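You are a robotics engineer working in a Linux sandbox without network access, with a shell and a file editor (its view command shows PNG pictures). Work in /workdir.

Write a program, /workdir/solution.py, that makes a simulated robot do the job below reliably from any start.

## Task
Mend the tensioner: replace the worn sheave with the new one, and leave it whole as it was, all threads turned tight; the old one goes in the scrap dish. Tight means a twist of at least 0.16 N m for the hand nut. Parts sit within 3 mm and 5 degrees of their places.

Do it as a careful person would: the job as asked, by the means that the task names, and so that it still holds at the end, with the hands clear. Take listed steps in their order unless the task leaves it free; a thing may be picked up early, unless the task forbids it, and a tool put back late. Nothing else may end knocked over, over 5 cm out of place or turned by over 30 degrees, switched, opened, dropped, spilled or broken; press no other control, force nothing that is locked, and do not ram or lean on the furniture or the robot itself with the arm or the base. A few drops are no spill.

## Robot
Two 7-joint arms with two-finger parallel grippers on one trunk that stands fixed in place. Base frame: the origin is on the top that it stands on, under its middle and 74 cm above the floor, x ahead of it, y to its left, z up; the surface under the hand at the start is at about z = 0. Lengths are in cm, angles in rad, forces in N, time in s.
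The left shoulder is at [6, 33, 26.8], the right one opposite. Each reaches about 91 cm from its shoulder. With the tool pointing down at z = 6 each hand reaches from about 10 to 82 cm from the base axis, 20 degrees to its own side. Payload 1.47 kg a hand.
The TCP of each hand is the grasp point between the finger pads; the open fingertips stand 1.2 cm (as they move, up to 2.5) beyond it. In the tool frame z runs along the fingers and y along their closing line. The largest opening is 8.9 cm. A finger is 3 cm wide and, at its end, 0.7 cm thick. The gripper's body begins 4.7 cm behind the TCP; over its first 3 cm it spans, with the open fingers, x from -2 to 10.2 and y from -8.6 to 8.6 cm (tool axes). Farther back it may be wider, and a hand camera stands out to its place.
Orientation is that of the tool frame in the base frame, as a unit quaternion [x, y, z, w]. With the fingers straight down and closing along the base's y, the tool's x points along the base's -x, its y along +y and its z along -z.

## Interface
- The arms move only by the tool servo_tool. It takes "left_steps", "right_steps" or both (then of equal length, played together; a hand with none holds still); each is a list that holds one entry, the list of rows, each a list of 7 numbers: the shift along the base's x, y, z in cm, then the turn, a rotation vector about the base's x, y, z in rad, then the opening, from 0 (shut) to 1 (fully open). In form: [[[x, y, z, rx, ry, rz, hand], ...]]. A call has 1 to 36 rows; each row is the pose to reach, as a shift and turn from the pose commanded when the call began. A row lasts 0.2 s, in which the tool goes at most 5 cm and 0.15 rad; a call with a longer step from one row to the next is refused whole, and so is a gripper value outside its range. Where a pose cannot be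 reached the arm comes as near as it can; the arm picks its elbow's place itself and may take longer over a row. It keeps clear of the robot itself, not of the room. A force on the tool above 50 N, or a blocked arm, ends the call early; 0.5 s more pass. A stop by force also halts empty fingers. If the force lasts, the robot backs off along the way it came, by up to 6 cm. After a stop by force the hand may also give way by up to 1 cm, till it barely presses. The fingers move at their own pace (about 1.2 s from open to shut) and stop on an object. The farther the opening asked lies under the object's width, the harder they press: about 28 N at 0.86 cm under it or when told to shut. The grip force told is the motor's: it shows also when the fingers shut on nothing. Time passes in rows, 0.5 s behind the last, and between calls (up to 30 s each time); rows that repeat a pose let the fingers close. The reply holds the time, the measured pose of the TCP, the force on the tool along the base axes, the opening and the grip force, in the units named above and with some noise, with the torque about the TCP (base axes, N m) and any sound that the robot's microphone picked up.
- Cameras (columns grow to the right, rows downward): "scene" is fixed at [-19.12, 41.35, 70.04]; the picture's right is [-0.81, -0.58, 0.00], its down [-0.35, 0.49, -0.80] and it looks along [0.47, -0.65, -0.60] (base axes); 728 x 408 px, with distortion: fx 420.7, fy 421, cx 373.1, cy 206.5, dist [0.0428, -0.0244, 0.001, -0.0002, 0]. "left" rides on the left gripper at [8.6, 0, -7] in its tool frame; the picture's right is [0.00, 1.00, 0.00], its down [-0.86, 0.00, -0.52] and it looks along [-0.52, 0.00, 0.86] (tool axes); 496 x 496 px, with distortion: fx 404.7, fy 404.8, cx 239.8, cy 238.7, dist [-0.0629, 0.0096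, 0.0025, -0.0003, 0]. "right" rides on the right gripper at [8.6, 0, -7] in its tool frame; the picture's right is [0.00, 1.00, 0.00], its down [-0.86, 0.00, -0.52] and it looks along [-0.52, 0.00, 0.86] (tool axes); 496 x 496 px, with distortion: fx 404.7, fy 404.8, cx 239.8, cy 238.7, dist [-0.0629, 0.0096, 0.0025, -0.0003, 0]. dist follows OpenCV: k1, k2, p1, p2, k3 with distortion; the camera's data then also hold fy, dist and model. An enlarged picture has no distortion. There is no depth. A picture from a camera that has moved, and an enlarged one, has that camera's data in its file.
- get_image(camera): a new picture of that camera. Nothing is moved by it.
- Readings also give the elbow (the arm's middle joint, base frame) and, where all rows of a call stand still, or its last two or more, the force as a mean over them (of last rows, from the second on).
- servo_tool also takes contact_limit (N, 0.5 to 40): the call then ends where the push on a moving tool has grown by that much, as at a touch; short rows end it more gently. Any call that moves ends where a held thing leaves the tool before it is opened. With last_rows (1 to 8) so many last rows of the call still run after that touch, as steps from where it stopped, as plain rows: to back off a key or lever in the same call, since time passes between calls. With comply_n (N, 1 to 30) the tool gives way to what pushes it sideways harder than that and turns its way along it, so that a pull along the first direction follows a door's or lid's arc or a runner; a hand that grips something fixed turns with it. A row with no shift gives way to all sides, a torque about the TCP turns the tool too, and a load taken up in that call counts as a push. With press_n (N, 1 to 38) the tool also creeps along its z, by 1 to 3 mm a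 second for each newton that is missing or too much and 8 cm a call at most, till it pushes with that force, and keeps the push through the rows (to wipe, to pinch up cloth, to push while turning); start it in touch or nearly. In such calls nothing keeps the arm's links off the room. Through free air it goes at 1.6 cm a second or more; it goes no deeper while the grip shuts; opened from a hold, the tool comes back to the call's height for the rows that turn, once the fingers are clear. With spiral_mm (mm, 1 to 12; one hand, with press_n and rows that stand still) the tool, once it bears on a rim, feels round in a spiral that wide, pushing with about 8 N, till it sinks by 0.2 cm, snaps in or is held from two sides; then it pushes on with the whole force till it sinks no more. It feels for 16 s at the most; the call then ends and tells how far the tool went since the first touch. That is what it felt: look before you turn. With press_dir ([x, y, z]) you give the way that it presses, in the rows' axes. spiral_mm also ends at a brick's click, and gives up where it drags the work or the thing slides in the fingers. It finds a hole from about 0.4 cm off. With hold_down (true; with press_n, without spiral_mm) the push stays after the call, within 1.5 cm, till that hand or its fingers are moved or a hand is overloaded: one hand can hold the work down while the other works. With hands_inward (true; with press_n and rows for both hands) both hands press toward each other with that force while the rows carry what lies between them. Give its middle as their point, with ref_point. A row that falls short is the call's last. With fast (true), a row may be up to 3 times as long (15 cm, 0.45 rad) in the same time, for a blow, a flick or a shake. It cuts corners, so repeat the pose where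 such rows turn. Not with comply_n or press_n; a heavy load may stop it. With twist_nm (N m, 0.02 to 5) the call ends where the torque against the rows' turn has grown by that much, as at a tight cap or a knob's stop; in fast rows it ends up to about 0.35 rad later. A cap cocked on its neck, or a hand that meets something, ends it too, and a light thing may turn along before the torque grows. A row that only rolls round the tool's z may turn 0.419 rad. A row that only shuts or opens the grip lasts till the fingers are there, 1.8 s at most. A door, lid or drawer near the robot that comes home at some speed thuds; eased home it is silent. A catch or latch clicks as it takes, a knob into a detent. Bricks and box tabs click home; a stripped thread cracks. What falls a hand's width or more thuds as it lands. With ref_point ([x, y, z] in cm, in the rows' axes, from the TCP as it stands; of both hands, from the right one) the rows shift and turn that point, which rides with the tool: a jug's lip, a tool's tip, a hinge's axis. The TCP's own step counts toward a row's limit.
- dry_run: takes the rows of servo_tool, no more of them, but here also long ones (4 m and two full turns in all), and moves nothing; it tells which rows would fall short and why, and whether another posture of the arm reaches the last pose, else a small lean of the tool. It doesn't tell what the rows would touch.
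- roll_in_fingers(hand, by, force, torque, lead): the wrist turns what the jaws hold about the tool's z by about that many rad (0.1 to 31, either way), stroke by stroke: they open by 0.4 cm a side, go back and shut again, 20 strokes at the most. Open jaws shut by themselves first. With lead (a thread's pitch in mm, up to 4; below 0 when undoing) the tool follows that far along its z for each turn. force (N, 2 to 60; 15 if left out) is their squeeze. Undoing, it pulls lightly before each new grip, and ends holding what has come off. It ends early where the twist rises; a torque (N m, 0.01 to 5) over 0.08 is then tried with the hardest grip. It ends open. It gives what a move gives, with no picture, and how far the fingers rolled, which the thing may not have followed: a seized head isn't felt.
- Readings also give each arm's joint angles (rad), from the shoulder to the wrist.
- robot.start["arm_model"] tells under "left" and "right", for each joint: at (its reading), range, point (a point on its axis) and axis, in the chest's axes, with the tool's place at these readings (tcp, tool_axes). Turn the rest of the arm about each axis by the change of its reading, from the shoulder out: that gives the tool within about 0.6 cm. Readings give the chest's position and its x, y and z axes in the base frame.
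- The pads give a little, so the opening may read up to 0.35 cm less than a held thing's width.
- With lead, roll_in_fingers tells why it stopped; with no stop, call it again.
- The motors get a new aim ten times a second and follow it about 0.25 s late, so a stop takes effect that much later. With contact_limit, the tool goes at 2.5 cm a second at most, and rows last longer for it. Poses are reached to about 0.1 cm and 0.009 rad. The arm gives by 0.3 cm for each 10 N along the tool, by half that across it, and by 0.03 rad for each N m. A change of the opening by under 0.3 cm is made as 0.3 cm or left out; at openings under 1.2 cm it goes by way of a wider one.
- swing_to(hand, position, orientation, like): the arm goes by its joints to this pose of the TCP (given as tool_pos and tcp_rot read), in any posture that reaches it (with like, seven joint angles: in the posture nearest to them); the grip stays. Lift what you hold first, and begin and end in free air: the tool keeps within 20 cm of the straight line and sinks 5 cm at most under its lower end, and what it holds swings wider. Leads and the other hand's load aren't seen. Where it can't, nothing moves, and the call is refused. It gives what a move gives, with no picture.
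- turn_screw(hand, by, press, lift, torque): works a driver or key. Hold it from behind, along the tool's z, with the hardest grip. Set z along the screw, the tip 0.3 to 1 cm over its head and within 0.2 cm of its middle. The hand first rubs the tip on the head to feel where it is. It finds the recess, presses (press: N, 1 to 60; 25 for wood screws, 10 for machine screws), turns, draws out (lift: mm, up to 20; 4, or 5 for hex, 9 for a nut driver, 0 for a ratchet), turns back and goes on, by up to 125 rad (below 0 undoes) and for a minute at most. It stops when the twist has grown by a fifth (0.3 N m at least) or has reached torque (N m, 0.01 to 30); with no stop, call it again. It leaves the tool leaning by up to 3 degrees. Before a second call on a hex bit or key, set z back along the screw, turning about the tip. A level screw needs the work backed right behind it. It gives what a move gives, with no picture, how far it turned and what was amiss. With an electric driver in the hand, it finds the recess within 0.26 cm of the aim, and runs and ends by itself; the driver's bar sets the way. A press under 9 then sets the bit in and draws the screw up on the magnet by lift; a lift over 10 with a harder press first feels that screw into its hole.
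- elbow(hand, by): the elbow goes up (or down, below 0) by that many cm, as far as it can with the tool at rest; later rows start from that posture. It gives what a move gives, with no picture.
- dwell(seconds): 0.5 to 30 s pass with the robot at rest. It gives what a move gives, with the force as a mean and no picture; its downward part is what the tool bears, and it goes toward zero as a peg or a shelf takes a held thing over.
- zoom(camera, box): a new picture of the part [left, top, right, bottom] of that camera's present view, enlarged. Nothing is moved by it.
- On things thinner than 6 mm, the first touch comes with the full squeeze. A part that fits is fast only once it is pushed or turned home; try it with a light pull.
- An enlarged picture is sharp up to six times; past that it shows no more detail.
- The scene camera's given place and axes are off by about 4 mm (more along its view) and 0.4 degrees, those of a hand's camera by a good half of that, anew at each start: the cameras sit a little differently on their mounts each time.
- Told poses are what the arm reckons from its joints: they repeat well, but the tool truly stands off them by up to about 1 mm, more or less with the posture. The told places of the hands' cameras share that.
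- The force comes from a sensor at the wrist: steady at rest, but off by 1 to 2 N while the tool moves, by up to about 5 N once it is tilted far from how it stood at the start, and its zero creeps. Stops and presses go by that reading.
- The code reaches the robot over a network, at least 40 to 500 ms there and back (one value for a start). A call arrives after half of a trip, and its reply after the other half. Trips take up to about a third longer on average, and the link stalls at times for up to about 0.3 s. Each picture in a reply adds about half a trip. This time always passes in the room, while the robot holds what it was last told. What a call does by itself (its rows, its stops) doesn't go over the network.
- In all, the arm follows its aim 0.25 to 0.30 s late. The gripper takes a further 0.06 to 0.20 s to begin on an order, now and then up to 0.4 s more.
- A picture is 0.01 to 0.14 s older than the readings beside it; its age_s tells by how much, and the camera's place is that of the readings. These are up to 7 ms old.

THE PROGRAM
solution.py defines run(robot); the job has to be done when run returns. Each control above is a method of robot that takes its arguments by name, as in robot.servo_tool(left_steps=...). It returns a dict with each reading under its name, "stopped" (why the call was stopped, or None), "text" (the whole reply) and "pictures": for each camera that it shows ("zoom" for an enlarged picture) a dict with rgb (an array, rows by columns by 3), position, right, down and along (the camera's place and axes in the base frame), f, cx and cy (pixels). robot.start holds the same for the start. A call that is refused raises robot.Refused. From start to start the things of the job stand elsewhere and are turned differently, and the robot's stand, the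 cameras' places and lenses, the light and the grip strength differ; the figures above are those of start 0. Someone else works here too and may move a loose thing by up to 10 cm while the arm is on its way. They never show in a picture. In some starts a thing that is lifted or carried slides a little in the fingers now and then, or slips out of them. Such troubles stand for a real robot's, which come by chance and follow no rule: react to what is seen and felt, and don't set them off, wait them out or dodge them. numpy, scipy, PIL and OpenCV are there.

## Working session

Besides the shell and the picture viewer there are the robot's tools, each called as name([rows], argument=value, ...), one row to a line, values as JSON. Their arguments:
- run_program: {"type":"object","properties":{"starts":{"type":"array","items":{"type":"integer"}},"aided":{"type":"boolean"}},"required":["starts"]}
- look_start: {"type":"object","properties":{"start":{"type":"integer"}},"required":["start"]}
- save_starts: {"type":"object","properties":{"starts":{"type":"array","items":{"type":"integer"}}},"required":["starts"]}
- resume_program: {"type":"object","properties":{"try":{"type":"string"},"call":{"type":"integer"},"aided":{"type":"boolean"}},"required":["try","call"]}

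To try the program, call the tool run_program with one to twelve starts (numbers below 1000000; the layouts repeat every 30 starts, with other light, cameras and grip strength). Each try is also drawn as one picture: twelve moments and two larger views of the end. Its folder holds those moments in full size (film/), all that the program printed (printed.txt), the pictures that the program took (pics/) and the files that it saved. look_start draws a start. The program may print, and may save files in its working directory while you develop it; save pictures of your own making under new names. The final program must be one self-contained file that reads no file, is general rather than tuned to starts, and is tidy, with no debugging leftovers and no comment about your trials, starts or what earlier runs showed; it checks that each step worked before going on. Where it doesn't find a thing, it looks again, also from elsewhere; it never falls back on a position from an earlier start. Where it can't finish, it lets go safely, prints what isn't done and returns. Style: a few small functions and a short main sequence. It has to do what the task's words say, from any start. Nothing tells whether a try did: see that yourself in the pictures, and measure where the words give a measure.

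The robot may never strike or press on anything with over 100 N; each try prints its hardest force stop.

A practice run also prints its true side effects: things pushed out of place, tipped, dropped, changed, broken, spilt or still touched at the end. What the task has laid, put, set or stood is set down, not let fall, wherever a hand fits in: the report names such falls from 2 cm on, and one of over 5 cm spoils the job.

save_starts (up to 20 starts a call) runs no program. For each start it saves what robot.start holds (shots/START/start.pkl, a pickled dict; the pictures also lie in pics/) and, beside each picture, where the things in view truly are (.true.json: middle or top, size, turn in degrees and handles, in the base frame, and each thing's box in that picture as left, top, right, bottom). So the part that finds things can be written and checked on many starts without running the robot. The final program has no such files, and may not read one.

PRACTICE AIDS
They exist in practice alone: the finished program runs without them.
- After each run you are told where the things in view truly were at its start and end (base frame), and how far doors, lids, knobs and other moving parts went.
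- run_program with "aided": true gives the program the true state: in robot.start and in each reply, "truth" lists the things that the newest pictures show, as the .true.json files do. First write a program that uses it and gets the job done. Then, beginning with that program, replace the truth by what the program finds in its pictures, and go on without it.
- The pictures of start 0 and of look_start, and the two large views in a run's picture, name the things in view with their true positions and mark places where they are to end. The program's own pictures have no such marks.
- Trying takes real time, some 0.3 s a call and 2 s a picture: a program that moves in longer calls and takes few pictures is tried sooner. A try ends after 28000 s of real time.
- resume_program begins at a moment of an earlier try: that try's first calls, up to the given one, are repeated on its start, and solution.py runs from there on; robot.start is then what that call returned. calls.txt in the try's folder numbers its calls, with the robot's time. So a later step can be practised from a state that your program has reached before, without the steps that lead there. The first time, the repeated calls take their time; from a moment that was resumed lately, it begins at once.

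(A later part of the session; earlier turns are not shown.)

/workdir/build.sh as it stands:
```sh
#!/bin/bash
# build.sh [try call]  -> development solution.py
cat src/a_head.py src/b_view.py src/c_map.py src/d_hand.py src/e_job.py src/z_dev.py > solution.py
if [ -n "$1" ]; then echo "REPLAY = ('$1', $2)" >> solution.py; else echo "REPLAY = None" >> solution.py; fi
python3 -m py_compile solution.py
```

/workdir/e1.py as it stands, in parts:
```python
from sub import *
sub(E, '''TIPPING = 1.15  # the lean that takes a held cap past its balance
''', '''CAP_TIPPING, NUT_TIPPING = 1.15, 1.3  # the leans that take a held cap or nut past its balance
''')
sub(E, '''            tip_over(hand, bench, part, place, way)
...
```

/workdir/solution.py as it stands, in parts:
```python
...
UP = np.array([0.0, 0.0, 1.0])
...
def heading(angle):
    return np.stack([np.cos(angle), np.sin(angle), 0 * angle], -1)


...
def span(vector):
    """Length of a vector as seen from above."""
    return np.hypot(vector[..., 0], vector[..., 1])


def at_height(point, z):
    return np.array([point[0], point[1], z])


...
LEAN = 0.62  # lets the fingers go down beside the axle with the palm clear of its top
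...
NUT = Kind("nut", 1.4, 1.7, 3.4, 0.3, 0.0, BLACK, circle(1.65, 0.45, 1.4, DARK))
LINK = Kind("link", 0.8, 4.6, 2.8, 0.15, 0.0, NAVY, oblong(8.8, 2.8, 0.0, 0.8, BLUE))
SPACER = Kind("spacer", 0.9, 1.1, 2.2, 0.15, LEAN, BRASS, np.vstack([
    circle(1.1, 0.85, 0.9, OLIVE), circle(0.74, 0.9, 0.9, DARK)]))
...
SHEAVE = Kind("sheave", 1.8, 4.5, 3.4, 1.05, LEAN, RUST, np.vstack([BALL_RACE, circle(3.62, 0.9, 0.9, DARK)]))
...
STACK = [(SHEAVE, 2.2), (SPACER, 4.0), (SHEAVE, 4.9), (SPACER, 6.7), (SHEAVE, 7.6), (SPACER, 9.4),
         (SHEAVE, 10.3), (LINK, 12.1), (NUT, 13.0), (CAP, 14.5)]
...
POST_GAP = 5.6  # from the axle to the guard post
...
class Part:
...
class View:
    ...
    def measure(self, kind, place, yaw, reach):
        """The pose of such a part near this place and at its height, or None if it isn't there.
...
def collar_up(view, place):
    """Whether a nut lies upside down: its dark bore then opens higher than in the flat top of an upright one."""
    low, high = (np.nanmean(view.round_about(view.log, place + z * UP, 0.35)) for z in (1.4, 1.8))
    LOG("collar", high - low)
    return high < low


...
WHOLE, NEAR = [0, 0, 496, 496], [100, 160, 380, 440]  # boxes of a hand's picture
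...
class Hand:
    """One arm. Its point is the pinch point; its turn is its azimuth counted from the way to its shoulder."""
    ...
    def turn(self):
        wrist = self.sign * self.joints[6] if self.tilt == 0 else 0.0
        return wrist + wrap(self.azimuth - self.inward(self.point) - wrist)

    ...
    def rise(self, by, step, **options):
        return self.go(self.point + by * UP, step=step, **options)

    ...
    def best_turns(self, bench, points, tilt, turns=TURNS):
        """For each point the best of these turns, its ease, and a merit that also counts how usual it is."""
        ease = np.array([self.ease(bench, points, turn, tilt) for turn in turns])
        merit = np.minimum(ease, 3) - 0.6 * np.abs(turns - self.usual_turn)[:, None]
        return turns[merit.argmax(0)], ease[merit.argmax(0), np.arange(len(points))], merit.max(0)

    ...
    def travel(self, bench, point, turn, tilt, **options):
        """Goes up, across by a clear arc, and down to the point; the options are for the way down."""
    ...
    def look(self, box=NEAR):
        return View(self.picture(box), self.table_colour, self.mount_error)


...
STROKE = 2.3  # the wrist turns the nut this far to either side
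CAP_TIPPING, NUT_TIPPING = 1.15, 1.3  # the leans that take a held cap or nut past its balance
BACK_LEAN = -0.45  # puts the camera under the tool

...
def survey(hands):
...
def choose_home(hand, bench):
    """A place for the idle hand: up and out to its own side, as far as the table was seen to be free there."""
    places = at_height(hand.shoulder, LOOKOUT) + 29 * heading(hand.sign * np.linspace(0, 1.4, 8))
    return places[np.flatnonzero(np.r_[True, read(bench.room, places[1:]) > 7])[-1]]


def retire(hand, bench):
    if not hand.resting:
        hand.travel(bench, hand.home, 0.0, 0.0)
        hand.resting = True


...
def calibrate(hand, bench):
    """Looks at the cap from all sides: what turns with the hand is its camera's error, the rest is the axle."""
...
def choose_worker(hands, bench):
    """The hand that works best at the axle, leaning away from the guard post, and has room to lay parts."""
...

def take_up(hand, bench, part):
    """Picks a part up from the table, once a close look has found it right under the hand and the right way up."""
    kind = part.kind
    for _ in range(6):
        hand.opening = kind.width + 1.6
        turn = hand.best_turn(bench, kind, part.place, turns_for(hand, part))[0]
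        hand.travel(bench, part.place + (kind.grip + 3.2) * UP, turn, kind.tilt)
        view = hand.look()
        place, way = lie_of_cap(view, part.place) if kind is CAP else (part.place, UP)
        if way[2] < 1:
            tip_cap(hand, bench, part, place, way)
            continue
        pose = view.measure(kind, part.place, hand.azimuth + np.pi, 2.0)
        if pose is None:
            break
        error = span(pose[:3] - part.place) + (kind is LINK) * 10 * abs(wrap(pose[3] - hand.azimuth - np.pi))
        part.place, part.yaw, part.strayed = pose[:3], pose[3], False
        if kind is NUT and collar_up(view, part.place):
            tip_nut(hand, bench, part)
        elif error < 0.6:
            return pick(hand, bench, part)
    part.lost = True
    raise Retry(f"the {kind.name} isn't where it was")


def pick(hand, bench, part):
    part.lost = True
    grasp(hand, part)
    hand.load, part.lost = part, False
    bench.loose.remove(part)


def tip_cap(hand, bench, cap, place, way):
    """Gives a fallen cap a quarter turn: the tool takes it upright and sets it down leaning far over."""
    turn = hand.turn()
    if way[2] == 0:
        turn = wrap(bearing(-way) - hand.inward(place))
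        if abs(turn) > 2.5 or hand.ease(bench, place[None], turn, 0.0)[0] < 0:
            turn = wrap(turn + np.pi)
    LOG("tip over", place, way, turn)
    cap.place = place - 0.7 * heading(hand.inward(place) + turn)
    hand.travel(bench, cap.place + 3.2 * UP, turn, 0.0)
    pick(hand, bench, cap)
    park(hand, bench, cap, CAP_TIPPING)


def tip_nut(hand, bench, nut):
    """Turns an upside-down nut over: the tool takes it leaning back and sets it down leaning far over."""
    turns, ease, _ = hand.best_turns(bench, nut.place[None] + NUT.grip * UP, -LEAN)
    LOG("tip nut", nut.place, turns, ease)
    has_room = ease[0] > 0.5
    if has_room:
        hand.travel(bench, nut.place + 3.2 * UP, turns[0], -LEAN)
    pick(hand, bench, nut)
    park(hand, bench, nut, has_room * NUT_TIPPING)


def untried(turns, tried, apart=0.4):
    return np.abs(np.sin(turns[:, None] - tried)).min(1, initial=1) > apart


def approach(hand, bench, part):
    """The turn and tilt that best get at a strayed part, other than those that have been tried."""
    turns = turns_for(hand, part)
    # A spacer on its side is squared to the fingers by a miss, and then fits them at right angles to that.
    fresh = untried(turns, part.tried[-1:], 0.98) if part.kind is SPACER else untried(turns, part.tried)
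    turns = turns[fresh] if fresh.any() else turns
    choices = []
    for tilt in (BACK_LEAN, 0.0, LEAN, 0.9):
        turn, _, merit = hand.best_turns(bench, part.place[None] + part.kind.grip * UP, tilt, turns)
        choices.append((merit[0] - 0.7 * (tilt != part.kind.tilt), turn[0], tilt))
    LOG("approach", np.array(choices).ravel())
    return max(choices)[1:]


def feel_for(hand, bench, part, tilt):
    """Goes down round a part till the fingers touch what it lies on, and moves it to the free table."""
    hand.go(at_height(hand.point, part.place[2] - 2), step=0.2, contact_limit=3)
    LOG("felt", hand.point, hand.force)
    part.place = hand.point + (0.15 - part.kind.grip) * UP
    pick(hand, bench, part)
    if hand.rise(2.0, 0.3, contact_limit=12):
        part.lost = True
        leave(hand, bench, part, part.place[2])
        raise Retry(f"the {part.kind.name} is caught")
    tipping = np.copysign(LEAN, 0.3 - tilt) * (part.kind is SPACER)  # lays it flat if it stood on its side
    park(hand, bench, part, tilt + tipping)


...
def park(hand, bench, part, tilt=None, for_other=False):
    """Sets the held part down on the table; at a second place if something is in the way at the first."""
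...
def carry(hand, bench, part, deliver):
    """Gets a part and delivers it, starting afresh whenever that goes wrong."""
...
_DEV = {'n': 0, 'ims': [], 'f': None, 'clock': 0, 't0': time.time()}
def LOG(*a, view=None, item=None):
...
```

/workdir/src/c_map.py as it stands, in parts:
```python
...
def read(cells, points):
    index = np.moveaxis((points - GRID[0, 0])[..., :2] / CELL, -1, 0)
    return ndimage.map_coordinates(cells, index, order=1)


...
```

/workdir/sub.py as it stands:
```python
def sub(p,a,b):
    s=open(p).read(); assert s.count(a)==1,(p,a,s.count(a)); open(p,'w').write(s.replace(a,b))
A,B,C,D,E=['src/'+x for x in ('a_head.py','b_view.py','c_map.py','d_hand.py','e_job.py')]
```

```bash
cd /workdir && for s in 13 20; do echo == $s; grep -v -E 'travel|stroke|spot|suits|worker|find nut 1|find spacer [89]|grasp' runs/038_start$s/log.txt | cut -c1-110 | sed -n '14,140p'; done
```

```text
== 13
[156 237s 613r] laid [-0.04 -0.05 -0.12] [ 0.4 -0.1  0.6] 3.4 stopped in row 26 (left hand): the force on the 
[159 240s 618r] tip nut [44.96 23.95  0.  ] [0.6] [4.16]
[163 250s 637r] shut 3.35 [ 0.02 -0.02 -0.01] [0.5 0.1 0.6]
[170 267s 683r] laid [-0.01 -0.07  0.74] [0.5 0.  0.1] 3.35 stopped in row 19 (left hand): the force on the to
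[172 270s 687r] INJECT nut
[216 320s 790r] find nut 0.0 [48.  19.5  0. ] 0.7
[216 320s 790r] approach [ 2.24  0.8  -0.45  1.95  1.8   0.    2.    1.    0.62  1.21  0.8   0.9 ]
[222 338s 829r] measure nut [48.28 19.5  -0.34  0.  ] 0.83 off [ 0.28  0.   -0.34]
[222 338s 829r] measure nut [48.28 19.5  -0.34  0.  ] 0.83 off [ 0.28  0.   -1.34]
[224 343s 841r] felt [48.32 19.52 -0.08] [ 0.  -0.1  0.7]
[226 345s 846r] shut 3.33 [ 0.   -0.01 -0.03] [0.1 0.5 0.9]
[230 356s 880r] laid [ 0.1  -0.05 -0.21] [ 0.3 -0.2  0.3] 3.33 stopped in row 27 (left hand): the force on the
[235 363s 901r] measure nut [43.45 25.4  -0.45  0.  ] 0.94 off [-0.15 -0.05 -0.45]
[235 363s 901r] collar -0.46
[235 363s 901r] tip nut [43.72 25.51  0.  ] [0.6] [3.51]
[239 373s 925r] shut 3.33 [ 0.   -0.01  0.05] [ 0.3 -0.2  0.4]
[249 392s 993r] laid [ 0.   -0.03  0.66] [ 0.6 -0.6  0.2] 3.33 stopped in row 20 (left hand): the force on the
[266 421s 1058r] measure nut [48.25 16.18 -0.34  0.  ] 0.6 off [ 0.25 -1.8  -0.34]
[266 421s 1058r] collar 0.11
[268 422s 1061r] measure nut [48.23 16.64 -0.14  0.  ] 0.54 off [ 0.04  0.21 -0.14]
[268 422s 1061r] collar 0.13
[270 427s 1071r] shut 3.35 [ 0.03 -0.02 -0.02] [ 0.2 -0.1  0.5]
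[276 438s 1102r] laid [-0.01 -0.03 -0.  ] [ 0.2 -0.3  0.7] 3.35 stopped in row 26 (left hand): the force on th
   TRUTH hand nut [56.1, 27.3, 1.7] tilt 90 yaw 98.0
[280 441s 1110r] DONE nut
[281 442s 1113r] tip nut [55.49 26.97  0.  ] [1.6] [3.67]
[287 456s 1140r] shut 2.2 [ 0.04 -0.01  0.03] [ 0.2 -0.3  0.4]
[289 459s 1148r] STUCK the fingers missed the nut
   TRUTH hand nut [56.0, 27.4, 1.7] tilt 90 yaw 94.0
[298 471s 1176r] measure link [ 30.73 -10.03  12.19  -0.  ] 0.75 off [-0.07 -0.    0.09]
[301 476s 1189r] shut 2.8 [-0.05  0.07  0.03] [-0.3 -0.2  0.1]
[302 480s 1200r] lifted [30.78 -9.95 16.15] [-0.1 -0.4 -0.5] 2.8
[306 489s 1225r] laid [-0.01 -0.02  0.3 ] [ 0.  -0.3 -0.3] 2.8 stopped in row 23 (left hand): the force on the
[313 498s 1246r] measure sheave [27.99 -9.98 10.34  0.  ] 0.85 off [-0.01  0.04  0.04]
[313 498s 1246r] colour 1.64
[315 502s 1258r] shut 3.4 [-0.02  0.06  0.02] [-0.1  0.   0.3]
[316 507s 1271r] lifted [28.01 -9.95 16.22] [-0.1 -0.3 -0.8] 3.4
[321 520s 1302r] laid [ 0.02 -0.02  0.08] [-0.2 -0.6  0.3] 3.35 stopped in row 23 (left hand): the force on th
[328 532s 1325r] measure spacer [ 27.99 -10.03   9.29   0.  ] 0.76 off [-0.01 -0.01 -0.11]
[330 536s 1335r] shut 2.2 [ 0.01  0.   -0.  ] [0.6 1.3 0. ]
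[331 541s 1350r] lifted [ 28.08 -10.08  16.16] [-0.2  0.  -0.3] 2.2
[335 551s 1378r] laid [ 0.06 -0.03  0.03] [-0.3 -0.5  0.2] 2.2 stopped in row 24 (left hand): the force on the
[341 566s 1408r] shut 2.2 [-0.01  0.03  0.02] [-0.2 -0.3 -0.3]
[345 577s 1442r] laid [0.01 0.   1.45] [ 0.  -0.8 -0.1] 2.2 stopped in row 14 (left hand): the force on the to
[349 590s 1483r] laid [ 0.02 -0.02  1.53] [-0.2 -0.8 -0.4] 2.2 stopped in row 14 (left hand): the force on the
[351 592s 1490r] INJECT spacer
   TRUTH brass spacer [43.1, 37.1, 1.1] tilt 90 yaw -2.0
[397 646s 1617r] find spacer 0.0 [43. 37.  0.] 0.42
[397 646s 1617r] approach [ 0.78 -1.   -0.45  0.94  1.6   0.    1.47  2.    0.62 -0.32  0.8   0.9 ]
[405 663s 1656r] measure spacer [43.67 36.3  -3.39  0.  ] 0.34 off [ 0.67 -0.7  -3.39]
[405 663s 1656r] measure spacer [43.21 37.25 -0.02  0.  ] 0.27 off [ 0.21  0.25 -1.02]
[406 668s 1665r] felt [43.04 37.02  0.02] [-0.2 -0.8  0.4]
[408 670s 1670r] shut 2.12 [-0.09 -0.06 -0.04] [ 0.2 -0.8  0. ]
[416 686s 1722r] laid [ 0.01 -0.02  0.48] [ 0.1 -0.2  0. ] 2.12 stopped in row 21 (left hand): the force on th
[421 693s 1740r] measure spacer [56.   35.6  -0.14  0.  ] 0.71 off [ 0.49 -0.38 -0.14]
[423 694s 1743r] measure spacer [56.01 35.62 -0.1   0.  ] 0.72 off [ 0.   0.  -0.1]
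[425 699s 1753r] shut 2.2 [ 0.03 -0.08  0.03] [ 0.1 -0.5  0.3]
[429]   >> stopped in row 5 (left hand): the held thing left the tool; the commanded pose is now the measured 
[429 706s 1772r] RETRY the spacer slipped out of the fingers [42.73  9.52  3.44]
[471 754s 1872r] find spacer 0.0 [45.5 12.5  0. ] 0.42
[471 754s 1872r] approach [ 1.24  2.2  -0.45 -1.84  0.8   0.    2.07  0.8   0.62  0.54  1.    0.9 ]
[477 772s 1904r] measure spacer [45.41 12.22 -0.1   0.  ] 0.62 off [-0.09 -0.28 -0.1 ]
[477 772s 1904r] measure spacer [45.41 12.22 -0.1   0.  ] 0.64 off [-0.09 -0.28 -1.1 ]
[479 774s 1907r] measure spacer [45.38 12.23 -0.1   0.  ] 0.69 off [-0.12 -0.27 -0.1 ]
[481 778s 1917r] shut 2.2 [ 0.04 -0.05  0.03] [ 0.  -0.4  0.2]
[485 789s 1946r] laid [-0.01  0.05 -0.01] [ 0.  -0.6  0.2] 2.2 stopped in row 25 (left hand): the force on the
   TRUTH brass spacer [52.4, 39.0, 0.5] tilt 0 yaw -24.0
[489 792s 1954r] DONE spacer
[493 802s 1974r] shut 2.2 [-0.05 -0.03  0.02] [-0.2 -0.3  0. ]
[498 817s 2017r] laid [0.   0.04 1.49] [ 0.2 -0.7 -0.5] 2.2 stopped in row 14 (left hand): the force on the to
[501 824s 2038r] flipped [59.15 35.06 33.04] [ 0.46 -0.44 -0.41  2.54 -2.52  0.59  2.46]
[509 831s 2060r] flipped [56.32 29.84 32.77] [ 1.13 -1.03 -1.16  2.54 -2.82  0.31  1.94]
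[517 838s 2080r] flipped [57.25 24.84 33.  ] [ 1.51 -1.17 -1.44  2.15 -2.78 -0.24  1.58]
[521 841s 2091r] flipped [57.05 21.41 28.46] [ 1.98 -1.16 -1.81  1.66 -2.69 -0.85  1.35]
[525 845s 2104r] flipped [57.04 20.98 28.55] [ 2.46 -1.27 -1.97  0.96 -2.77 -1.43  1.45]
[529]   >> the left wrist leant on something, up to 16 N | stops so far: 1 | stopped in row 13 (left hand): th
[529 852s 2125r] STUCK the left hand fell short
   TRUTH brass spacer [57.0, 21.2, 6.2] tilt 84 yaw 176.0
== 20
[168 309s 766r] laid [-0.01  0.07 -0.21] [0.1 0.1 0.6] 3.36 stopped in row 26 (right hand): the force on the t
[171 313s 775r] tip nut [32.99 18.07  0.  ] [-1.2] [-1.75]
[173 319s 786r] shut 3.36 [-0.03  0.01  0.05] [0.1 0.  0.6]
[175 326s 810r] laid [ 0.01  0.07 -0.  ] [ 0.  -0.2  0.7] 3.36 stopped in row 25 (right hand): the force on th
[177 329s 818r] INJECT nut
   TRUTH hand nut [33.1, 18.0, 0.7] tilt 0 yaw 91.0
[222 392s 974r] find nut 0.0 [33. 18.  0.] 0.67
[222 392s 975r] approach [ 0.9  -0.8  -0.45  2.95 -2.    0.    0.06 -0.6   0.62 -1.75 -0.6   0.9 ]
[230 410s 1017r] measure nut [34.15 16.    0.    0.  ] 0.0 off [ 1.15 -2.    0.  ]
[230 410s 1017r] measure nut [ 20.27  23.4  -12.79   0.  ] 0.27 off [-12.73   5.4  -13.79]
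[231 416s 1028r] felt [33.09 18.03 -0.17] [0.1 0.1 1.1]
[233 419s 1034r] shut 2.23 [ 0.02 -0.01  0.06] [ 0.4 -0.4  2.4]
[235 422s 1040r] RETRY the fingers missed the nut [33.02 18.02  3.01]
[277 482s 1164r] find nut 0.0 [36.5 12.   0. ] 0.66
[277 482s 1164r] approach [ 0.84 -0.2  -0.45  1.01 -1.    0.    1.42 -1.    0.62 -1.33 -0.8   0.9 ]
[284 503s 1200r] measure nut [36.54 11.92 -0.53  0.  ] 0.96 off [ 0.04 -0.08 -0.53]
[284 503s 1200r] measure nut [36.54 11.92 -0.54  0.  ] 0.96 off [ 0.04 -0.08 -1.54]
[286 509s 1211r] felt [36.6  11.93 -0.13] [0.3 0.3 0.1]
[288 512s 1218r] shut 3.36 [-0.01  0.02  0.06] [0.3 1.  0. ]
[294 526s 1259r] laid [ 0.01  0.   -0.25] [-1.   0.5 -0.3] 3.36 stopped in row 27 (right hand): the force on t
[305 546s 1295r] measure nut [39.   10.17 -0.47  0.  ] 0.88 off [-0.01 -0.34 -0.47]
[305 546s 1295r] collar 0.37
[307 551s 1306r] shut 3.36 [0.05 0.03 0.06] [-0.2  0.   0.8]
[316 570s 1360r] laid [ 0.02 -0.03  0.03] [0.  0.  0.7] 3.36 stopped in row 25 (right hand): the force on the 
   TRUTH hand nut [33.1, 17.9, 0.7] tilt 0 yaw -135.0
[320 573s 1371r] DONE nut
[321 575s 1374r] tip nut [33.02 17.97  0.  ] [-1.2] [-1.74]
[323 580s 1384r] shut 3.36 [ 0.02 -0.03  0.05] [ 0.1 -0.2  0.9]
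[325 588s 1405r] laid [ 0.01 -0.01 -0.02] [ 0.1 -0.1  0.8] 3.36 stopped in row 25 (right hand): the force on t
[327 591s 1412r] INJECT nut
   TRUTH hand nut [33.1, 18.0, 0.7] tilt 0 yaw -135.0
[372 654s 1554r] find nut 0.0 [33.  17.5  0. ] 0.66
[372 654s 1554r] approach [-5.01  0.6  -0.45  1.99 -0.4   0.   -1.33 -0.4   0.62 -5.56 -0.4   0.9 ]
[376 669s 1588r] measure nut [32.71 17.73 -0.47  0.  ] 0.88 off [-0.29  0.23 -0.47]
[376 669s 1588r] measure nut [32.71 17.73 -0.48  0.  ] 0.83 off [-0.29  0.23 -1.48]
[378 676s 1601r] felt [32.75 17.74 -0.17] [-0.3 -0.2  1.1]
[380 679s 1608r] shut 3.36 [0.   0.   0.07] [ 0.  -0.1  1.1]
[387 695s 1654r] laid [-0.02 -0.03 -0.34] [ 0.1 -0.1  0.8] 3.36 stopped in row 26 (right hand): the force on t
[391 700s 1666r] measure nut [32.97 17.86 -0.43  0.  ] 0.94 off [-0.   -0.11 -0.43]
[391 700s 1666r] collar 0.53
[393 705s 1679r] shut 3.4 [ 0.01 -0.   -0.04] [-0.1  0.   0.7]
[395 713s 1701r] laid [ 0.02 -0.03 -0.02] [-0.1 -0.4  0.9] 3.4 stopped in row 26 (right hand): the force on th
   TRUTH hand nut [33.1, 18.0, 0.7] tilt 0 yaw 124.0
[399 716s 1712r] DONE nut
[404 724s 1730r] measure link [25.4  -5.06 11.74  0.  ] 0.75 off [-0.36  0.18 -0.36]
[407 731s 1747r] shut 2.81 [-0.07  0.   -0.02] [ 0.1 -0.1  0.7]
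[408 734s 1761r] lifted [25.79 -5.08 16.2 ] [-0.1 -0.1 -0.3] 2.81
[413 747s 1793r] laid [-0.05 -0.02  0.43] [ 0.1 -0.3  0.9] 2.81 stopped in row 22 (right hand): the force on t
[418 758s 1814r] measure sheave [22.97 -5.08  9.84  0.  ] 0.84 off [-0.   -0.02 -0.46]
[418 758s 1814r] colour 1.62
[420 763s 1830r] shut 3.36 [-0.01  0.03  0.1 ] [ 1.2  2.  -0.5]
[421 768s 1850r] lifted [22.94 -5.17 16.08] [-0.9  0.7 -1.7] 3.36
[424 778s 1879r] laid [ 0.03 -0.04  0.01] [-1.2  0.3  0. ] 3.36 stopped in row 25 (right hand): the force on t
[429 788s 1900r] measure spacer [22.96 -5.14  9.32  0.  ] 0.74 off [-0.01 -0.07 -0.08]
[431 793s 1912r] shut 2.16 [ 0.01  0.09 -0.04] [ 0.7  1.4 -0.7]
[432 798s 1931r] lifted [22.97 -5.14 16.27] [-1.   0.5 -1.2] 2.16
[437 812s 1973r] laid [-0.    0.01  0.03] [-0.1  0.7 -0.4] 2.16 stopped in row 25 (right hand): the force on t
[443 827s 2003r] shut 2.16 [-0.01 -0.06  0.01] [ 0.2 -0.3  0.3]
[448 838s 2036r] laid [-0.    0.05  1.5 ] [-1.   1.9 -1.8] 2.16 stopped in row 14 (right hand): the force on t
[456 862s 2105r] laid [-0.08 -0.01  1.47] [-2.   0.6  1.5] 2.16 stopped in row 15 (right hand): the force on t
[458 865s 2113r] INJECT spacer
   TRUTH brass spacer [24.6, -62.2, 0.5] tilt 180 yaw 178.0
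[505 934s 2254r] find spacer 0.0 [ 24.5 -62.5   0. ] 0.43
[505 934s 2255r] approach [-0.67  1.6  -0.45 -3.61 -1.4   0.    1.45 -1.8   0.62  1.97 -1.6   0.9 ]
[515 960s 2298r] measure spacer [ 24.59 -62.27   0.04   0.  ] 0.92 off [0.09 0.23 0.04]
[515 960s 2298r] measure spacer [ 24.59 -62.27   0.04   0.  ] 0.92 off [ 0.09  0.23 -0.96]
[517 966s 2307r] felt [ 24.63 -62.3   -0.  ] [-0.9  0.7  1.2]
[519 969s 2312r] shut 2.16 [-0.02  0.01 -0.07] [-0.9  0.2  0.7]
[523 981s 2339r] laid [0.01 0.   0.63] [-0.2  0.2  0.4] 2.16 stopped in row 20 (right hand): the force on the 
[530 993s 2360r] measure spacer [ 36.77 -53.36  -0.23   0.  ] 0.71 off [ 0.77  0.64 -0.23]
[532 994s 2363r] measure spacer [ 36.79 -53.38  -0.21   0.  ] 0.73 off [ 0.02  0.02 -0.21]
[534 1000s 2373r] shut 2.16 [ 0.01 -0.   -0.07] [-1.1  0.5 -0.8]
[540 1015s 2409r] laid [0.04 0.03 0.04] [-0.2  0.6  1.6] 2.16 stopped in row 25 (right hand): the force on the
   TRUTH brass spacer [33.1, -58.5, 0.5] tilt 180 yaw 87.0
[544 1018s 2419r] DONE spacer
[548 1032s 2443r] shut 2.16 [ 0.   -0.   -0.01] [ 0.3 -0.2  0.1]
[553 1042s 2476r] laid [0.   0.02 1.43] [-1.2  0.3  1.8] 2.16 stopped in row 14 (right hand): the force on the
[556 1049s 2500r] laid [-0.   -0.03  1.54] [-0.5  0.8  1.6] 2.16 stopped in row 14 (right hand): the force on 
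[558 1052s 2507r] INJECT spacer
   TRUTH brass spacer [6.9, -61.8, 0.5] tilt 0 yaw 146.0
[604 1121s 2658r] find spacer 0.0 [  7. -62.   0.] 0.37
[604 1121s 2658r] approach [-7.83 -0.2  -0.45 -4.33 -0.2   0.   -6.36 -0.2   0.62 -7.83 -0.2   0.9 ]
[610 1140s 2698r] measure spacer [  6.86 -61.9   -0.11   0.  ] 0.61 off [-0.14  0.1  -0.11]
[610 1140s 2698r] measure spacer [  6.86 -61.9   -0.11   0.  ] 0.6 off [-0.14  0.1  -1.11]
[612 1146s 2709r] felt [  6.84 -61.9   -0.04] [0.6 0.8 0.8]
[614 1148s 2715r] shut 2.21 [-0.01  0.   -0.07] [0.5 0.5 0.3]
[623 1172s 2783r] laid [ 0.02  0.01 -0.06] [0.  0.4 1.5] 2.21 stopped in row 25 (right hand): the force on the
[627 1176s 2795r] measure spacer [ 31.74 -58.72  -0.06   0.  ] 0.86 off [-1.28 -0.23 -0.06]
[629 1178s 2799r] measure spacer [ 31.77 -58.74  -0.2    0.  ] 0.7 off [ 0.03 -0.02 -0.2 ]
[631 1184s 2810r] shut 2.21 [ 0.02 -0.   -0.02] [0.3 0.3 1.1]
[633 1191s 2831r] laid [0.07 0.04 0.01] [0.4 0.4 1.4] 2.21 stopped in row 25 (right hand): the force on the to
   TRUTH brass spacer [33.1, -58.5, 0.5] tilt 0 yaw 74.0
[637 1194s 2842r] DONE spacer
```

```bash
cd /workdir && python3 - <<'EOF'
import glob,re,numpy as np
for kind in ('nut','spacer'):
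    out=[]
    for f in sorted(glob.glob('runs/0[23]*/log.txt')):
        L=open(f).read().split('\n')
        for i,l in enumerate(L):
            m=re.match(r'\[(\d+) .*measure %s \[\s*(\S+)\s+(\S+)\s+(\S+).*?\] ([\d.]+) off'%kind,l)
            if m and abs(float(m[4]))<1.5 and float(m[5])>0.5 and any('grasp' in x for x in L[i+1:i+3]) and 'felt' not in L[i+1] and 'felt' not in L[i+2]: out.append((float(m[5]),f[5:-8],m[1]))
    out.sort(); print(kind,len(out),out[:14], np.median([o[0] for o in out]))
EOF
```

```text
nut 61 [(0.54, '038_start13', '268'), (0.75, '027_start7', '302'), (0.79, '031_start23', '208'), (0.83, '027_start0', '369'), (0.83, '038_start0', '231'), (0.85, '037_start121', '530'), (0.85, '037_start139', '337'), (0.88, '027_start14', '354'), (0.88, '027_start14', '360'), (0.88, '027_start14', '372'), (0.88, '031_start23', '210'), (0.88, '036_start13', '298'), (0.88, '037_start130', '429'), (0.88, '038_start20', '305')] 0.92
spacer 103 [(0.51, '027_start14', '655'), (0.53, '021_start5', '278'), (0.53, '021_start5', '292'), (0.53, '021_start5', '394'), (0.54, '021_start5', '334'), (0.54, '021_start5', '450'), (0.55, '021_start5', '408'), (0.56, '021_start5', '320'), (0.56, '021_start5', '422'), (0.58, '021_start5', '306'), (0.58, '021_start5', '380'), (0.59, '027_start14', '649'), (0.6, '028_start80', '213'), (0.61, '021_start5', '264')] 0.76
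```

```bash
cd /workdir && cat > e2.py <<'EOF'
from sub import *
sub(E, '''CAP_TIPPING, NUT_TIPPING = 1.15, 1.3  # the leans that take a held cap or nut past its balance
''', '''TIPPING = 1.15  # the lean that takes a held cap past its balance
RINGS = (NUT, SPACER)  # the parts that may be left standing on their rims by a fall
''')
sub(E, 'CAP_TIPPING)', 'TIPPING)')
sub(E, '''        if kind is NUT and collar_up(view, part.place):
            tip_nut(hand, bench, part)
        elif error < 0.6:
''', '''        if error < 0.6 and kind is NUT and collar_up(view, part.place):
            tip_nut(hand, bench, part)
        elif error < 0.6:
''')
s=open(E).read()
a=s.index('def tip_nut'); b=s.index('def untried')
s=s[:a]+'''def tip_nut(hand, bench, nut):
    """Turns an upside-down nut over by way of its rim; or moves it to where the tool can lean back for that."""
    turns, ease, _ = hand.best_turns(bench, nut.place[None] + NUT.grip * UP, -LEAN)
    LOG("tip nut", nut.place, turns, ease)
    if ease[0] < 0.5:
        pick(hand, bench, nut)
        return park(hand, bench, nut, -LEAN)
    hand.travel(bench, nut.place + 3.2 * UP, turns[0], -LEAN)
    pick(hand, bench, nut)
    park(hand, bench, nut, np.pi / 2 - LEAN)
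    hand.opening = NUT.width + 3
    hand.travel(bench, nut.place - 1.4 * heading(hand.azimuth) + 4 * UP, hand.turn(), 0.0)
    feel_for(hand, bench, nut)


'''+s[b:]
open(E,'w').write(s)
sub(E, '''    # A spacer on its side is squared to the fingers by a miss, and then fits them at right angles to that.
    fresh = untried(turns, part.tried[-1:], 0.98) if part.kind is SPACER else untried(turns, part.tried)
''', '''    # A ring on its rim is squared to the fingers by a miss, and then fits them at right angles to that.
    fresh = untried(turns, part.tried[-1:], 0.98) if part.kind in RINGS else untried(turns, part.tried)
''')
sub(E, '''def feel_for(hand, bench, part, tilt):''', '''def feel_for(hand, bench, part):''')
sub(E, '''    tipping = np.copysign(LEAN, 0.3 - tilt) * (part.kind is SPACER)  # lays it flat if it stood on its side
    park(hand, bench, part, tilt + tipping)
''', '''    tipping = np.copysign(LEAN, 0.3 - hand.tilt) * (part.kind in RINGS)  # lays it flat if it stood on its rim
    park(hand, bench, part, hand.tilt + tipping)
''')
sub(E, '''        feel_for(hand, bench, part, tilt)
''', '''        feel_for(hand, bench, part)
''')
EOF
PYTHONPATH=. python3 e2.py && cat > x11.py <<'EOF'

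# ---- fault injection: lays the nut upside down or on its rim, stands the spacer on its rim; the program recovers
def _truth(hand, name, bench):
    out = {}
    for cam, box in (('scene', [0, 0, 728, 408]), (hand.side, WHOLE)):
        t = hand.robot.zoom(camera=cam, box=box).get('truth') or []
        for x in (t['things'] if isinstance(t, dict) else t):
            if name in x['name'] and 'centre' in x: out[x['name'] + str(x['centre'])] = x
    for t in out.values():
        if span(np.array(t['centre']) - bench.axle) > 0.6:
            print('   TRUTH', t['name'], t['centre'], 'tilt', t['tilt'], 'yaw', t['yaw'], file=_DEV['f'], flush=True)
def _run(robot):
    hands = [Hand(robot, "left"), Hand(robot, "right")]
    hands[0].other, hands[1].other = hands[::-1]
    bench = survey(hands)
    spare = Part(SHEAVE, bench.spare)
    bench.loose.add(spare)
    for hand in hands:
        hand.home = choose_home(hand, bench)
    hand = choose_worker(hands, bench)
    retire(hand.other, bench)
    calibrate(hand, bench)
    for kind, z in list(reversed(STACK))[:5]:
        seat = at_height(bench.axle, z) + (kind is LINK) * POST_GAP / 2 * heading(bench.post)
        part = Part(kind, seat, seat, mounted=True)
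        carry(hand, bench, part, put_aside)
        for i in range({NUT: 2, SPACER: 1}.get(kind, 0)):
            try:
                take_up(hand, bench, part)
                park(hand, bench, part, -LEAN)
                take_up(hand, bench, part)
                park(hand, bench, part)
                turns, ease, _ = hand.best_turns(bench, part.place[None] + kind.grip * UP, -LEAN)
                if ease[0] < 0.5:
                    take_up(hand, bench, part); park(hand, bench, part, -LEAN)
                    hand.travel(bench, part.place + 3.5 * UP, hand.turn(), 0.0)
                    part.place = hand.look().measure(kind, part.place, 0, 2.0)[:3]
                    turns, ease, _ = hand.best_turns(bench, part.place[None] + kind.grip * UP, -LEAN)
                if kind is NUT and i == 0:
                    tip_nut(hand, bench, part)
                else:
                    hand.travel(bench, part.place + 3.2 * UP, turns[0], -LEAN)
                    pick(hand, bench, part)
                    park(hand, bench, part, np.pi / 2 - LEAN)
                LOG('INJECT', kind.name)
                _truth(hand, kind.name, bench)
            except Retry as e:
                LOG('INJECT failed', str(e))
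            try:
                part.lost = True
                hand.rise(5, 2.0)
                carry(hand, bench, part, park)
                _truth(hand, kind.name, bench)
                LOG('DONE', kind.name)
            except (Stuck, Retry) as e:
                LOG('STUCK', str(e))
                return
EOF
python3 - <<'EOF'
s=open('/workdir/x11.py').read()
s=s.replace('''                take_up(hand, bench, part)
                park(hand, bench, part, -LEAN)
                take_up(hand, bench, part)
                park(hand, bench, part)
''','')
open('/workdir/x11.py','w').write(s)
EOF
./build.sh && cat x11.py >> solution.py
```

```text
(no output)
```

run_program(starts=[0,9,13,20,5,26], aided=true)

```text
start 0: the program ran to its end; ended at 1418 s after 761 calls; force stops 0; side effects: none; picture: runs/039_start0/film.png
truly, at the start (base frame, cm): line sheave middle [28.0, -15.0, 3.1], turned -90.0 degrees; new sheave middle [13.4, 5.4, 0.9], turned 66.0 degrees; line sheave middle [28.0, -15.0, 8.5], turned -90.0 degrees; line sheave middle [28.0, -15.0, 11.2], turned -90.0 degrees; guard link middle [30.8, -15.0, 12.4], turned -90.0 degrees; hand nut middle [28.0, -15.0, 13.7], turned -90.0 degrees; thread cap middle [28.0, -15.0, 15.3], turned -90.0 degrees; worn sheave middle [28.0, -15.0, 5.8], turned -90.0 degrees; scrap dish inside top [29.0, -50.0, 0.4], turned -90.0 degrees; scrap dish middle [29.0, -50.0, 1.5], turned -90.0 degrees; leaflet middle [51.3, -17.0, 13.3], turned -90.0 degrees
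truly, at the end (base frame, cm): line sheave middle [28.0, -15.0, 3.1], turned -90.0 degrees; new sheave middle [13.4, 5.4, 0.9], turned 66.0 degrees; line sheave middle [28.0, -15.0, 8.5], turned -90.0 degrees; brass spacer middle [43.5, 29.9, 0.5], turned 163.0 degrees; line sheave middle [31.5, 4.5, 0.9], turned -26.0 degrees; guard link middle [55.5, 30.0, 0.4], turned -59.0 degrees; hand nut middle [53.9, 21.0, 0.7], turned 10.0 degrees; thread cap middle [25.4, 0.1, 0.8], turned -84.0 degrees; worn sheave middle [28.0, -15.0, 5.8], turned -90.0 degrees; scrap dish inside top [29.0, -50.0, 0.4], turned -90.0 degrees
Trying again: the fingers missed the nut.
Trying again: the nut isn't where it was.

start 9: the program ran to its end; ended at 861 s after 505 calls; force stops 0; side effects: none; picture: runs/039_start9/film.png
truly, at the start (base frame, cm): line sheave middle [55.0, 2.0, 3.1], turned -180.0 degrees; new sheave middle [76.8, -6.9, 0.9], turned 23.0 degrees; line sheave middle [55.0, 2.0, 8.5], turned -180.0 degrees; line sheave middle [55.0, 2.0, 11.2], turned -180.0 degrees; guard link middle [55.0, -0.8, 12.4], turned -180.0 degrees; hand nut middle [55.0, 2.0, 13.7], turned -180.0 degrees; thread cap middle [55.0, 2.0, 15.3], turned -180.0 degrees; worn sheave middle [55.0, 2.0, 5.8], turned -180.0 degrees; scrap dish inside top [20.0, 1.0, 0.4], turned -180.0 degrees; scrap dish middle [20.0, 1.0, 1.5], turned -180.0 degrees
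truly, at the end (base frame, cm): line sheave middle [55.0, 2.0, 3.1], turned -180.0 degrees; new sheave middle [76.8, -6.9, 0.9], turned 23.0 degrees; line sheave middle [55.0, 2.0, 8.5], turned -180.0 degrees; brass spacer middle [31.6, 8.9, 0.5], turned -163.0 degrees; line sheave middle [69.1, 10.5, 0.9], turned 170.0 degrees; guard link middle [66.2, 24.0, 0.4], turned -131.0 degrees; hand nut middle [58.5, 17.9, 0.7], turned -54.0 degrees; thread cap middle [63.1, 14.9, 0.8], turned -164.0 degrees; worn sheave middle [55.0, 2.0, 5.8], turned -180.0 degrees; scrap dish inside top [20.0, 1.0, 0.4], turned -180.0 degrees; scrap dish middle [20.0, 1.0, 1.5], turned -180.0 degrees
Trying again: there is nothing to lay it on.
Trying again: there is nothing to lay it on.
Trying again: there is nothing to lay it on.
Trying again: there is nothing to lay it on.

start 13: the program ran to its end; ended at 966 s after 575 calls; force stops 0; side effects: none; picture: runs/039_start13/film.png
truly, at the start (base frame, cm): line sheave middle [28.0, -10.0, 3.1], turned -90.0 degrees; new sheave middle [36.0, 19.6, 0.9], turned 6.0 degrees; line sheave middle [28.0, -10.0, 8.5], turned -90.0 degrees; line sheave middle [28.0, -10.0, 11.2], turned -90.0 degrees; guard link middle [30.8, -10.0, 12.4], turned -90.0 degrees; hand nut middle [28.0, -10.0, 13.7], turned -90.0 degrees; thread cap middle [28.0, -10.0, 15.3], turned -90.0 degrees; worn sheave middle [28.0, -10.0, 5.8], turned -90.0 degrees; scrap dish inside top [29.0, -45.0, 0.4], turned -90.0 degrees; leaflet middle [56.1, -13.4, 13.3], turned -109.0 degrees
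truly, at the end (base frame, cm): line sheave middle [28.0, -10.0, 3.1], turned -90.0 degrees; new sheave middle [36.0, 19.6, 0.9], turned 6.0 degrees; line sheave middle [28.0, -10.0, 8.5], turned -90.0 degrees; brass spacer middle [40.6, 7.5, 0.5], turned -88.0 degrees; line sheave middle [46.4, 24.0, 0.9], turned -19.0 degrees; guard link middle [24.0, 4.4, 0.4], turned -108.0 degrees; hand nut middle [55.7, 34.5, 0.7], turned 6.0 degrees; thread cap middle [34.5, 6.0, 0.8], turned -70.0 degrees; worn sheave middle [28.0, -10.0, 5.8], turned -90.0 degrees; scrap dish inside top [29.0, -45.0, 0.4], turned -90.0 degrees; leaflet middle [56.1, -13.4, 13.3], turned -109.0 degrees
Trying again: the fingers missed the nut.

start 20: the program ran to its end; ended at 1227 s after 605 calls; force stops 0; side effects: none; picture: runs/039_start20/film.png
truly, at the start (base frame, cm): line sheave middle [23.0, -5.0, 3.1], turned -90.0 degrees; new sheave middle [25.5, 7.6, 0.9], turned 92.0 degrees; line sheave middle [23.0, -5.0, 8.5], turned -90.0 degrees; line sheave middle [23.0, -5.0, 11.2], turned -90.0 degrees; guard link middle [25.8, -5.0, 12.4], turned -90.0 degrees; hand nut middle [23.0, -5.0, 13.7], turned -90.0 degrees; thread cap middle [23.0, -5.0, 15.3], turned -90.0 degrees; worn sheave middle [23.0, -5.0, 5.8], turned -90.0 degrees; scrap dish inside top [24.0, -40.0, 0.4], turned -90.0 degrees; leaflet middle [52.7, -17.7, 13.3], turned -86.0 degrees; scrap dish middle [24.0, -40.0, 1.5], turned -90.0 degrees
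truly, at the end (base frame, cm): line sheave middle [23.0, -5.0, 3.1], turned -90.0 degrees; new sheave middle [25.5, 7.6, 0.9], turned 92.0 degrees; line sheave middle [23.0, -5.0, 8.5], turned -90.0 degrees; brass spacer middle [33.1, -58.5, 0.5], turned -93.0 degrees; line sheave middle [37.5, 7.5, 0.9], turned -74.0 degrees; guard link middle [42.1, 17.9, 0.4], turned -155.0 degrees; hand nut middle [33.1, 18.0, 0.7], turned 104.0 degrees; thread cap middle [21.0, 15.0, 0.8], turned -77.0 degrees; worn sheave middle [23.0, -5.0, 5.8], turned -90.0 degrees; scrap dish inside top [24.0, -40.0, 0.4], turned -90.0 degrees; scrap dish middle [24.0, -40.0, 1.5], turned -90.0 degrees; leaflet middle [52.5, -17.7, 13.3], turned -86.0 degrees

start 5: the program ran to its end; ended at 1188 s after 633 calls; force stops 0; side effects: none; picture: runs/039_start5/film.png
truly, at the start (base frame, cm): line sheave middle [55.0, 2.0, 3.1], turned -180.0 degrees; new sheave middle [62.3, 14.5, 0.9], turned -16.0 degrees; line sheave middle [55.0, 2.0, 8.5], turned -180.0 degrees; line sheave middle [55.0, 2.0, 11.2], turned -180.0 degrees; guard link middle [55.0, -0.8, 12.4], turned -180.0 degrees; hand nut middle [55.0, 2.0, 13.7], turned -180.0 degrees; thread cap middle [55.0, 2.0, 15.3], turned -180.0 degrees; worn sheave middle [55.0, 2.0, 5.8], turned -180.0 degrees; scrap dish inside top [20.0, 1.0, 0.4], turned -180.0 degrees; leaflet middle [61.2, -21.1, 13.3], turned -168.0 degrees; scrap dish middle [20.0, 1.0, 1.5], turned -180.0 degrees
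truly, at the end (base frame, cm): line sheave middle [55.0, 2.0, 3.1], turned -180.0 degrees; new sheave middle [62.3, 14.5, 0.9], turned -16.0 degrees; line sheave middle [55.0, 2.0, 8.5], turned -180.0 degrees; brass spacer middle [37.5, -2.9, 0.5], turned 156.0 degrees; line sheave middle [46.4, 15.1, 0.9], turned 167.0 degrees; guard link middle [59.9, 25.5, 0.4], turned -129.0 degrees; hand nut middle [38.9, 2.9, 0.7], turned -63.0 degrees; thread cap middle [53.9, 19.5, 0.8], turned -164.0 degrees; worn sheave middle [55.0, 2.0, 5.8], turned -180.0 degrees; scrap dish inside top [20.0, 1.0, 0.4], turned -180.0 degrees; scrap dish middle [20.0, 1.0, 1.5], turned -180.0 degrees; leaflet middle [61.2, -21.1, 13.3], turned -168.0 degrees
Trying again: the spacer slipped out of the fingers.
Trying again: the right arm was stopped on its way.

start 26: the program ran to its end; ended at 1620 s after 1006 calls; force stops 0; side effects: none; picture: runs/039_start26/film.png
truly, at the start (base frame, cm): line sheave middle [28.0, -15.0, 3.1], turned -90.0 degrees; new sheave middle [18.1, 18.4, 0.9], turned 129.0 degrees; line sheave middle [28.0, -15.0, 8.5], turned -90.0 degrees; line sheave middle [28.0, -15.0, 11.2], turned -90.0 degrees; guard link middle [30.8, -15.0, 12.4], turned -90.0 degrees; hand nut middle [28.0, -15.0, 13.7], turned -90.0 degrees; thread cap middle [28.0, -15.0, 15.3], turned -90.0 degrees; worn sheave middle [28.0, -15.0, 5.8], turned -90.0 degrees; scrap dish inside top [29.0, -50.0, 0.4], turned -90.0 degrees; leaflet middle [54.8, -25.6, 13.3], turned -73.0 degrees; scrap dish middle [29.0, -50.0, 1.5], turned -90.0 degrees
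truly, at the end (base frame, cm): line sheave middle [28.0, -15.0, 3.1], turned -90.0 degrees; new sheave middle [18.1, 18.4, 0.9], turned 129.0 degrees; line sheave middle [28.0, -15.0, 8.5], turned -90.0 degrees; brass spacer middle [43.6, 14.9, 0.5], turned -57.0 degrees; line sheave middle [37.6, 4.5, 0.9], turned -44.0 degrees; guard link middle [25.5, 0.0, 0.4], turned -113.0 degrees; hand nut middle [51.1, 11.9, 0.7], turned 91.0 degrees; thread cap middle [55.6, 18.0, 0.8], turned -41.0 degrees; worn sheave middle [28.0, -15.0, 5.8], turned -90.0 degrees; scrap dish inside top [29.0, -50.0, 0.4], turned -90.0 degrees; leaflet middle [54.8, -25.6, 13.3], turned -73.0 degrees
Trying again: the fingers missed the nut.
Trying again: the fingers missed the nut.
Trying again: the fingers missed the nut.
Trying again: the fingers missed the nut.
Trying again: the fingers missed the nut.
Trying again: the fingers missed the nut.
Trying again: the fingers missed the nut.
Trying again: the fingers missed the nut.
Trying again: the fingers missed the nut.
```

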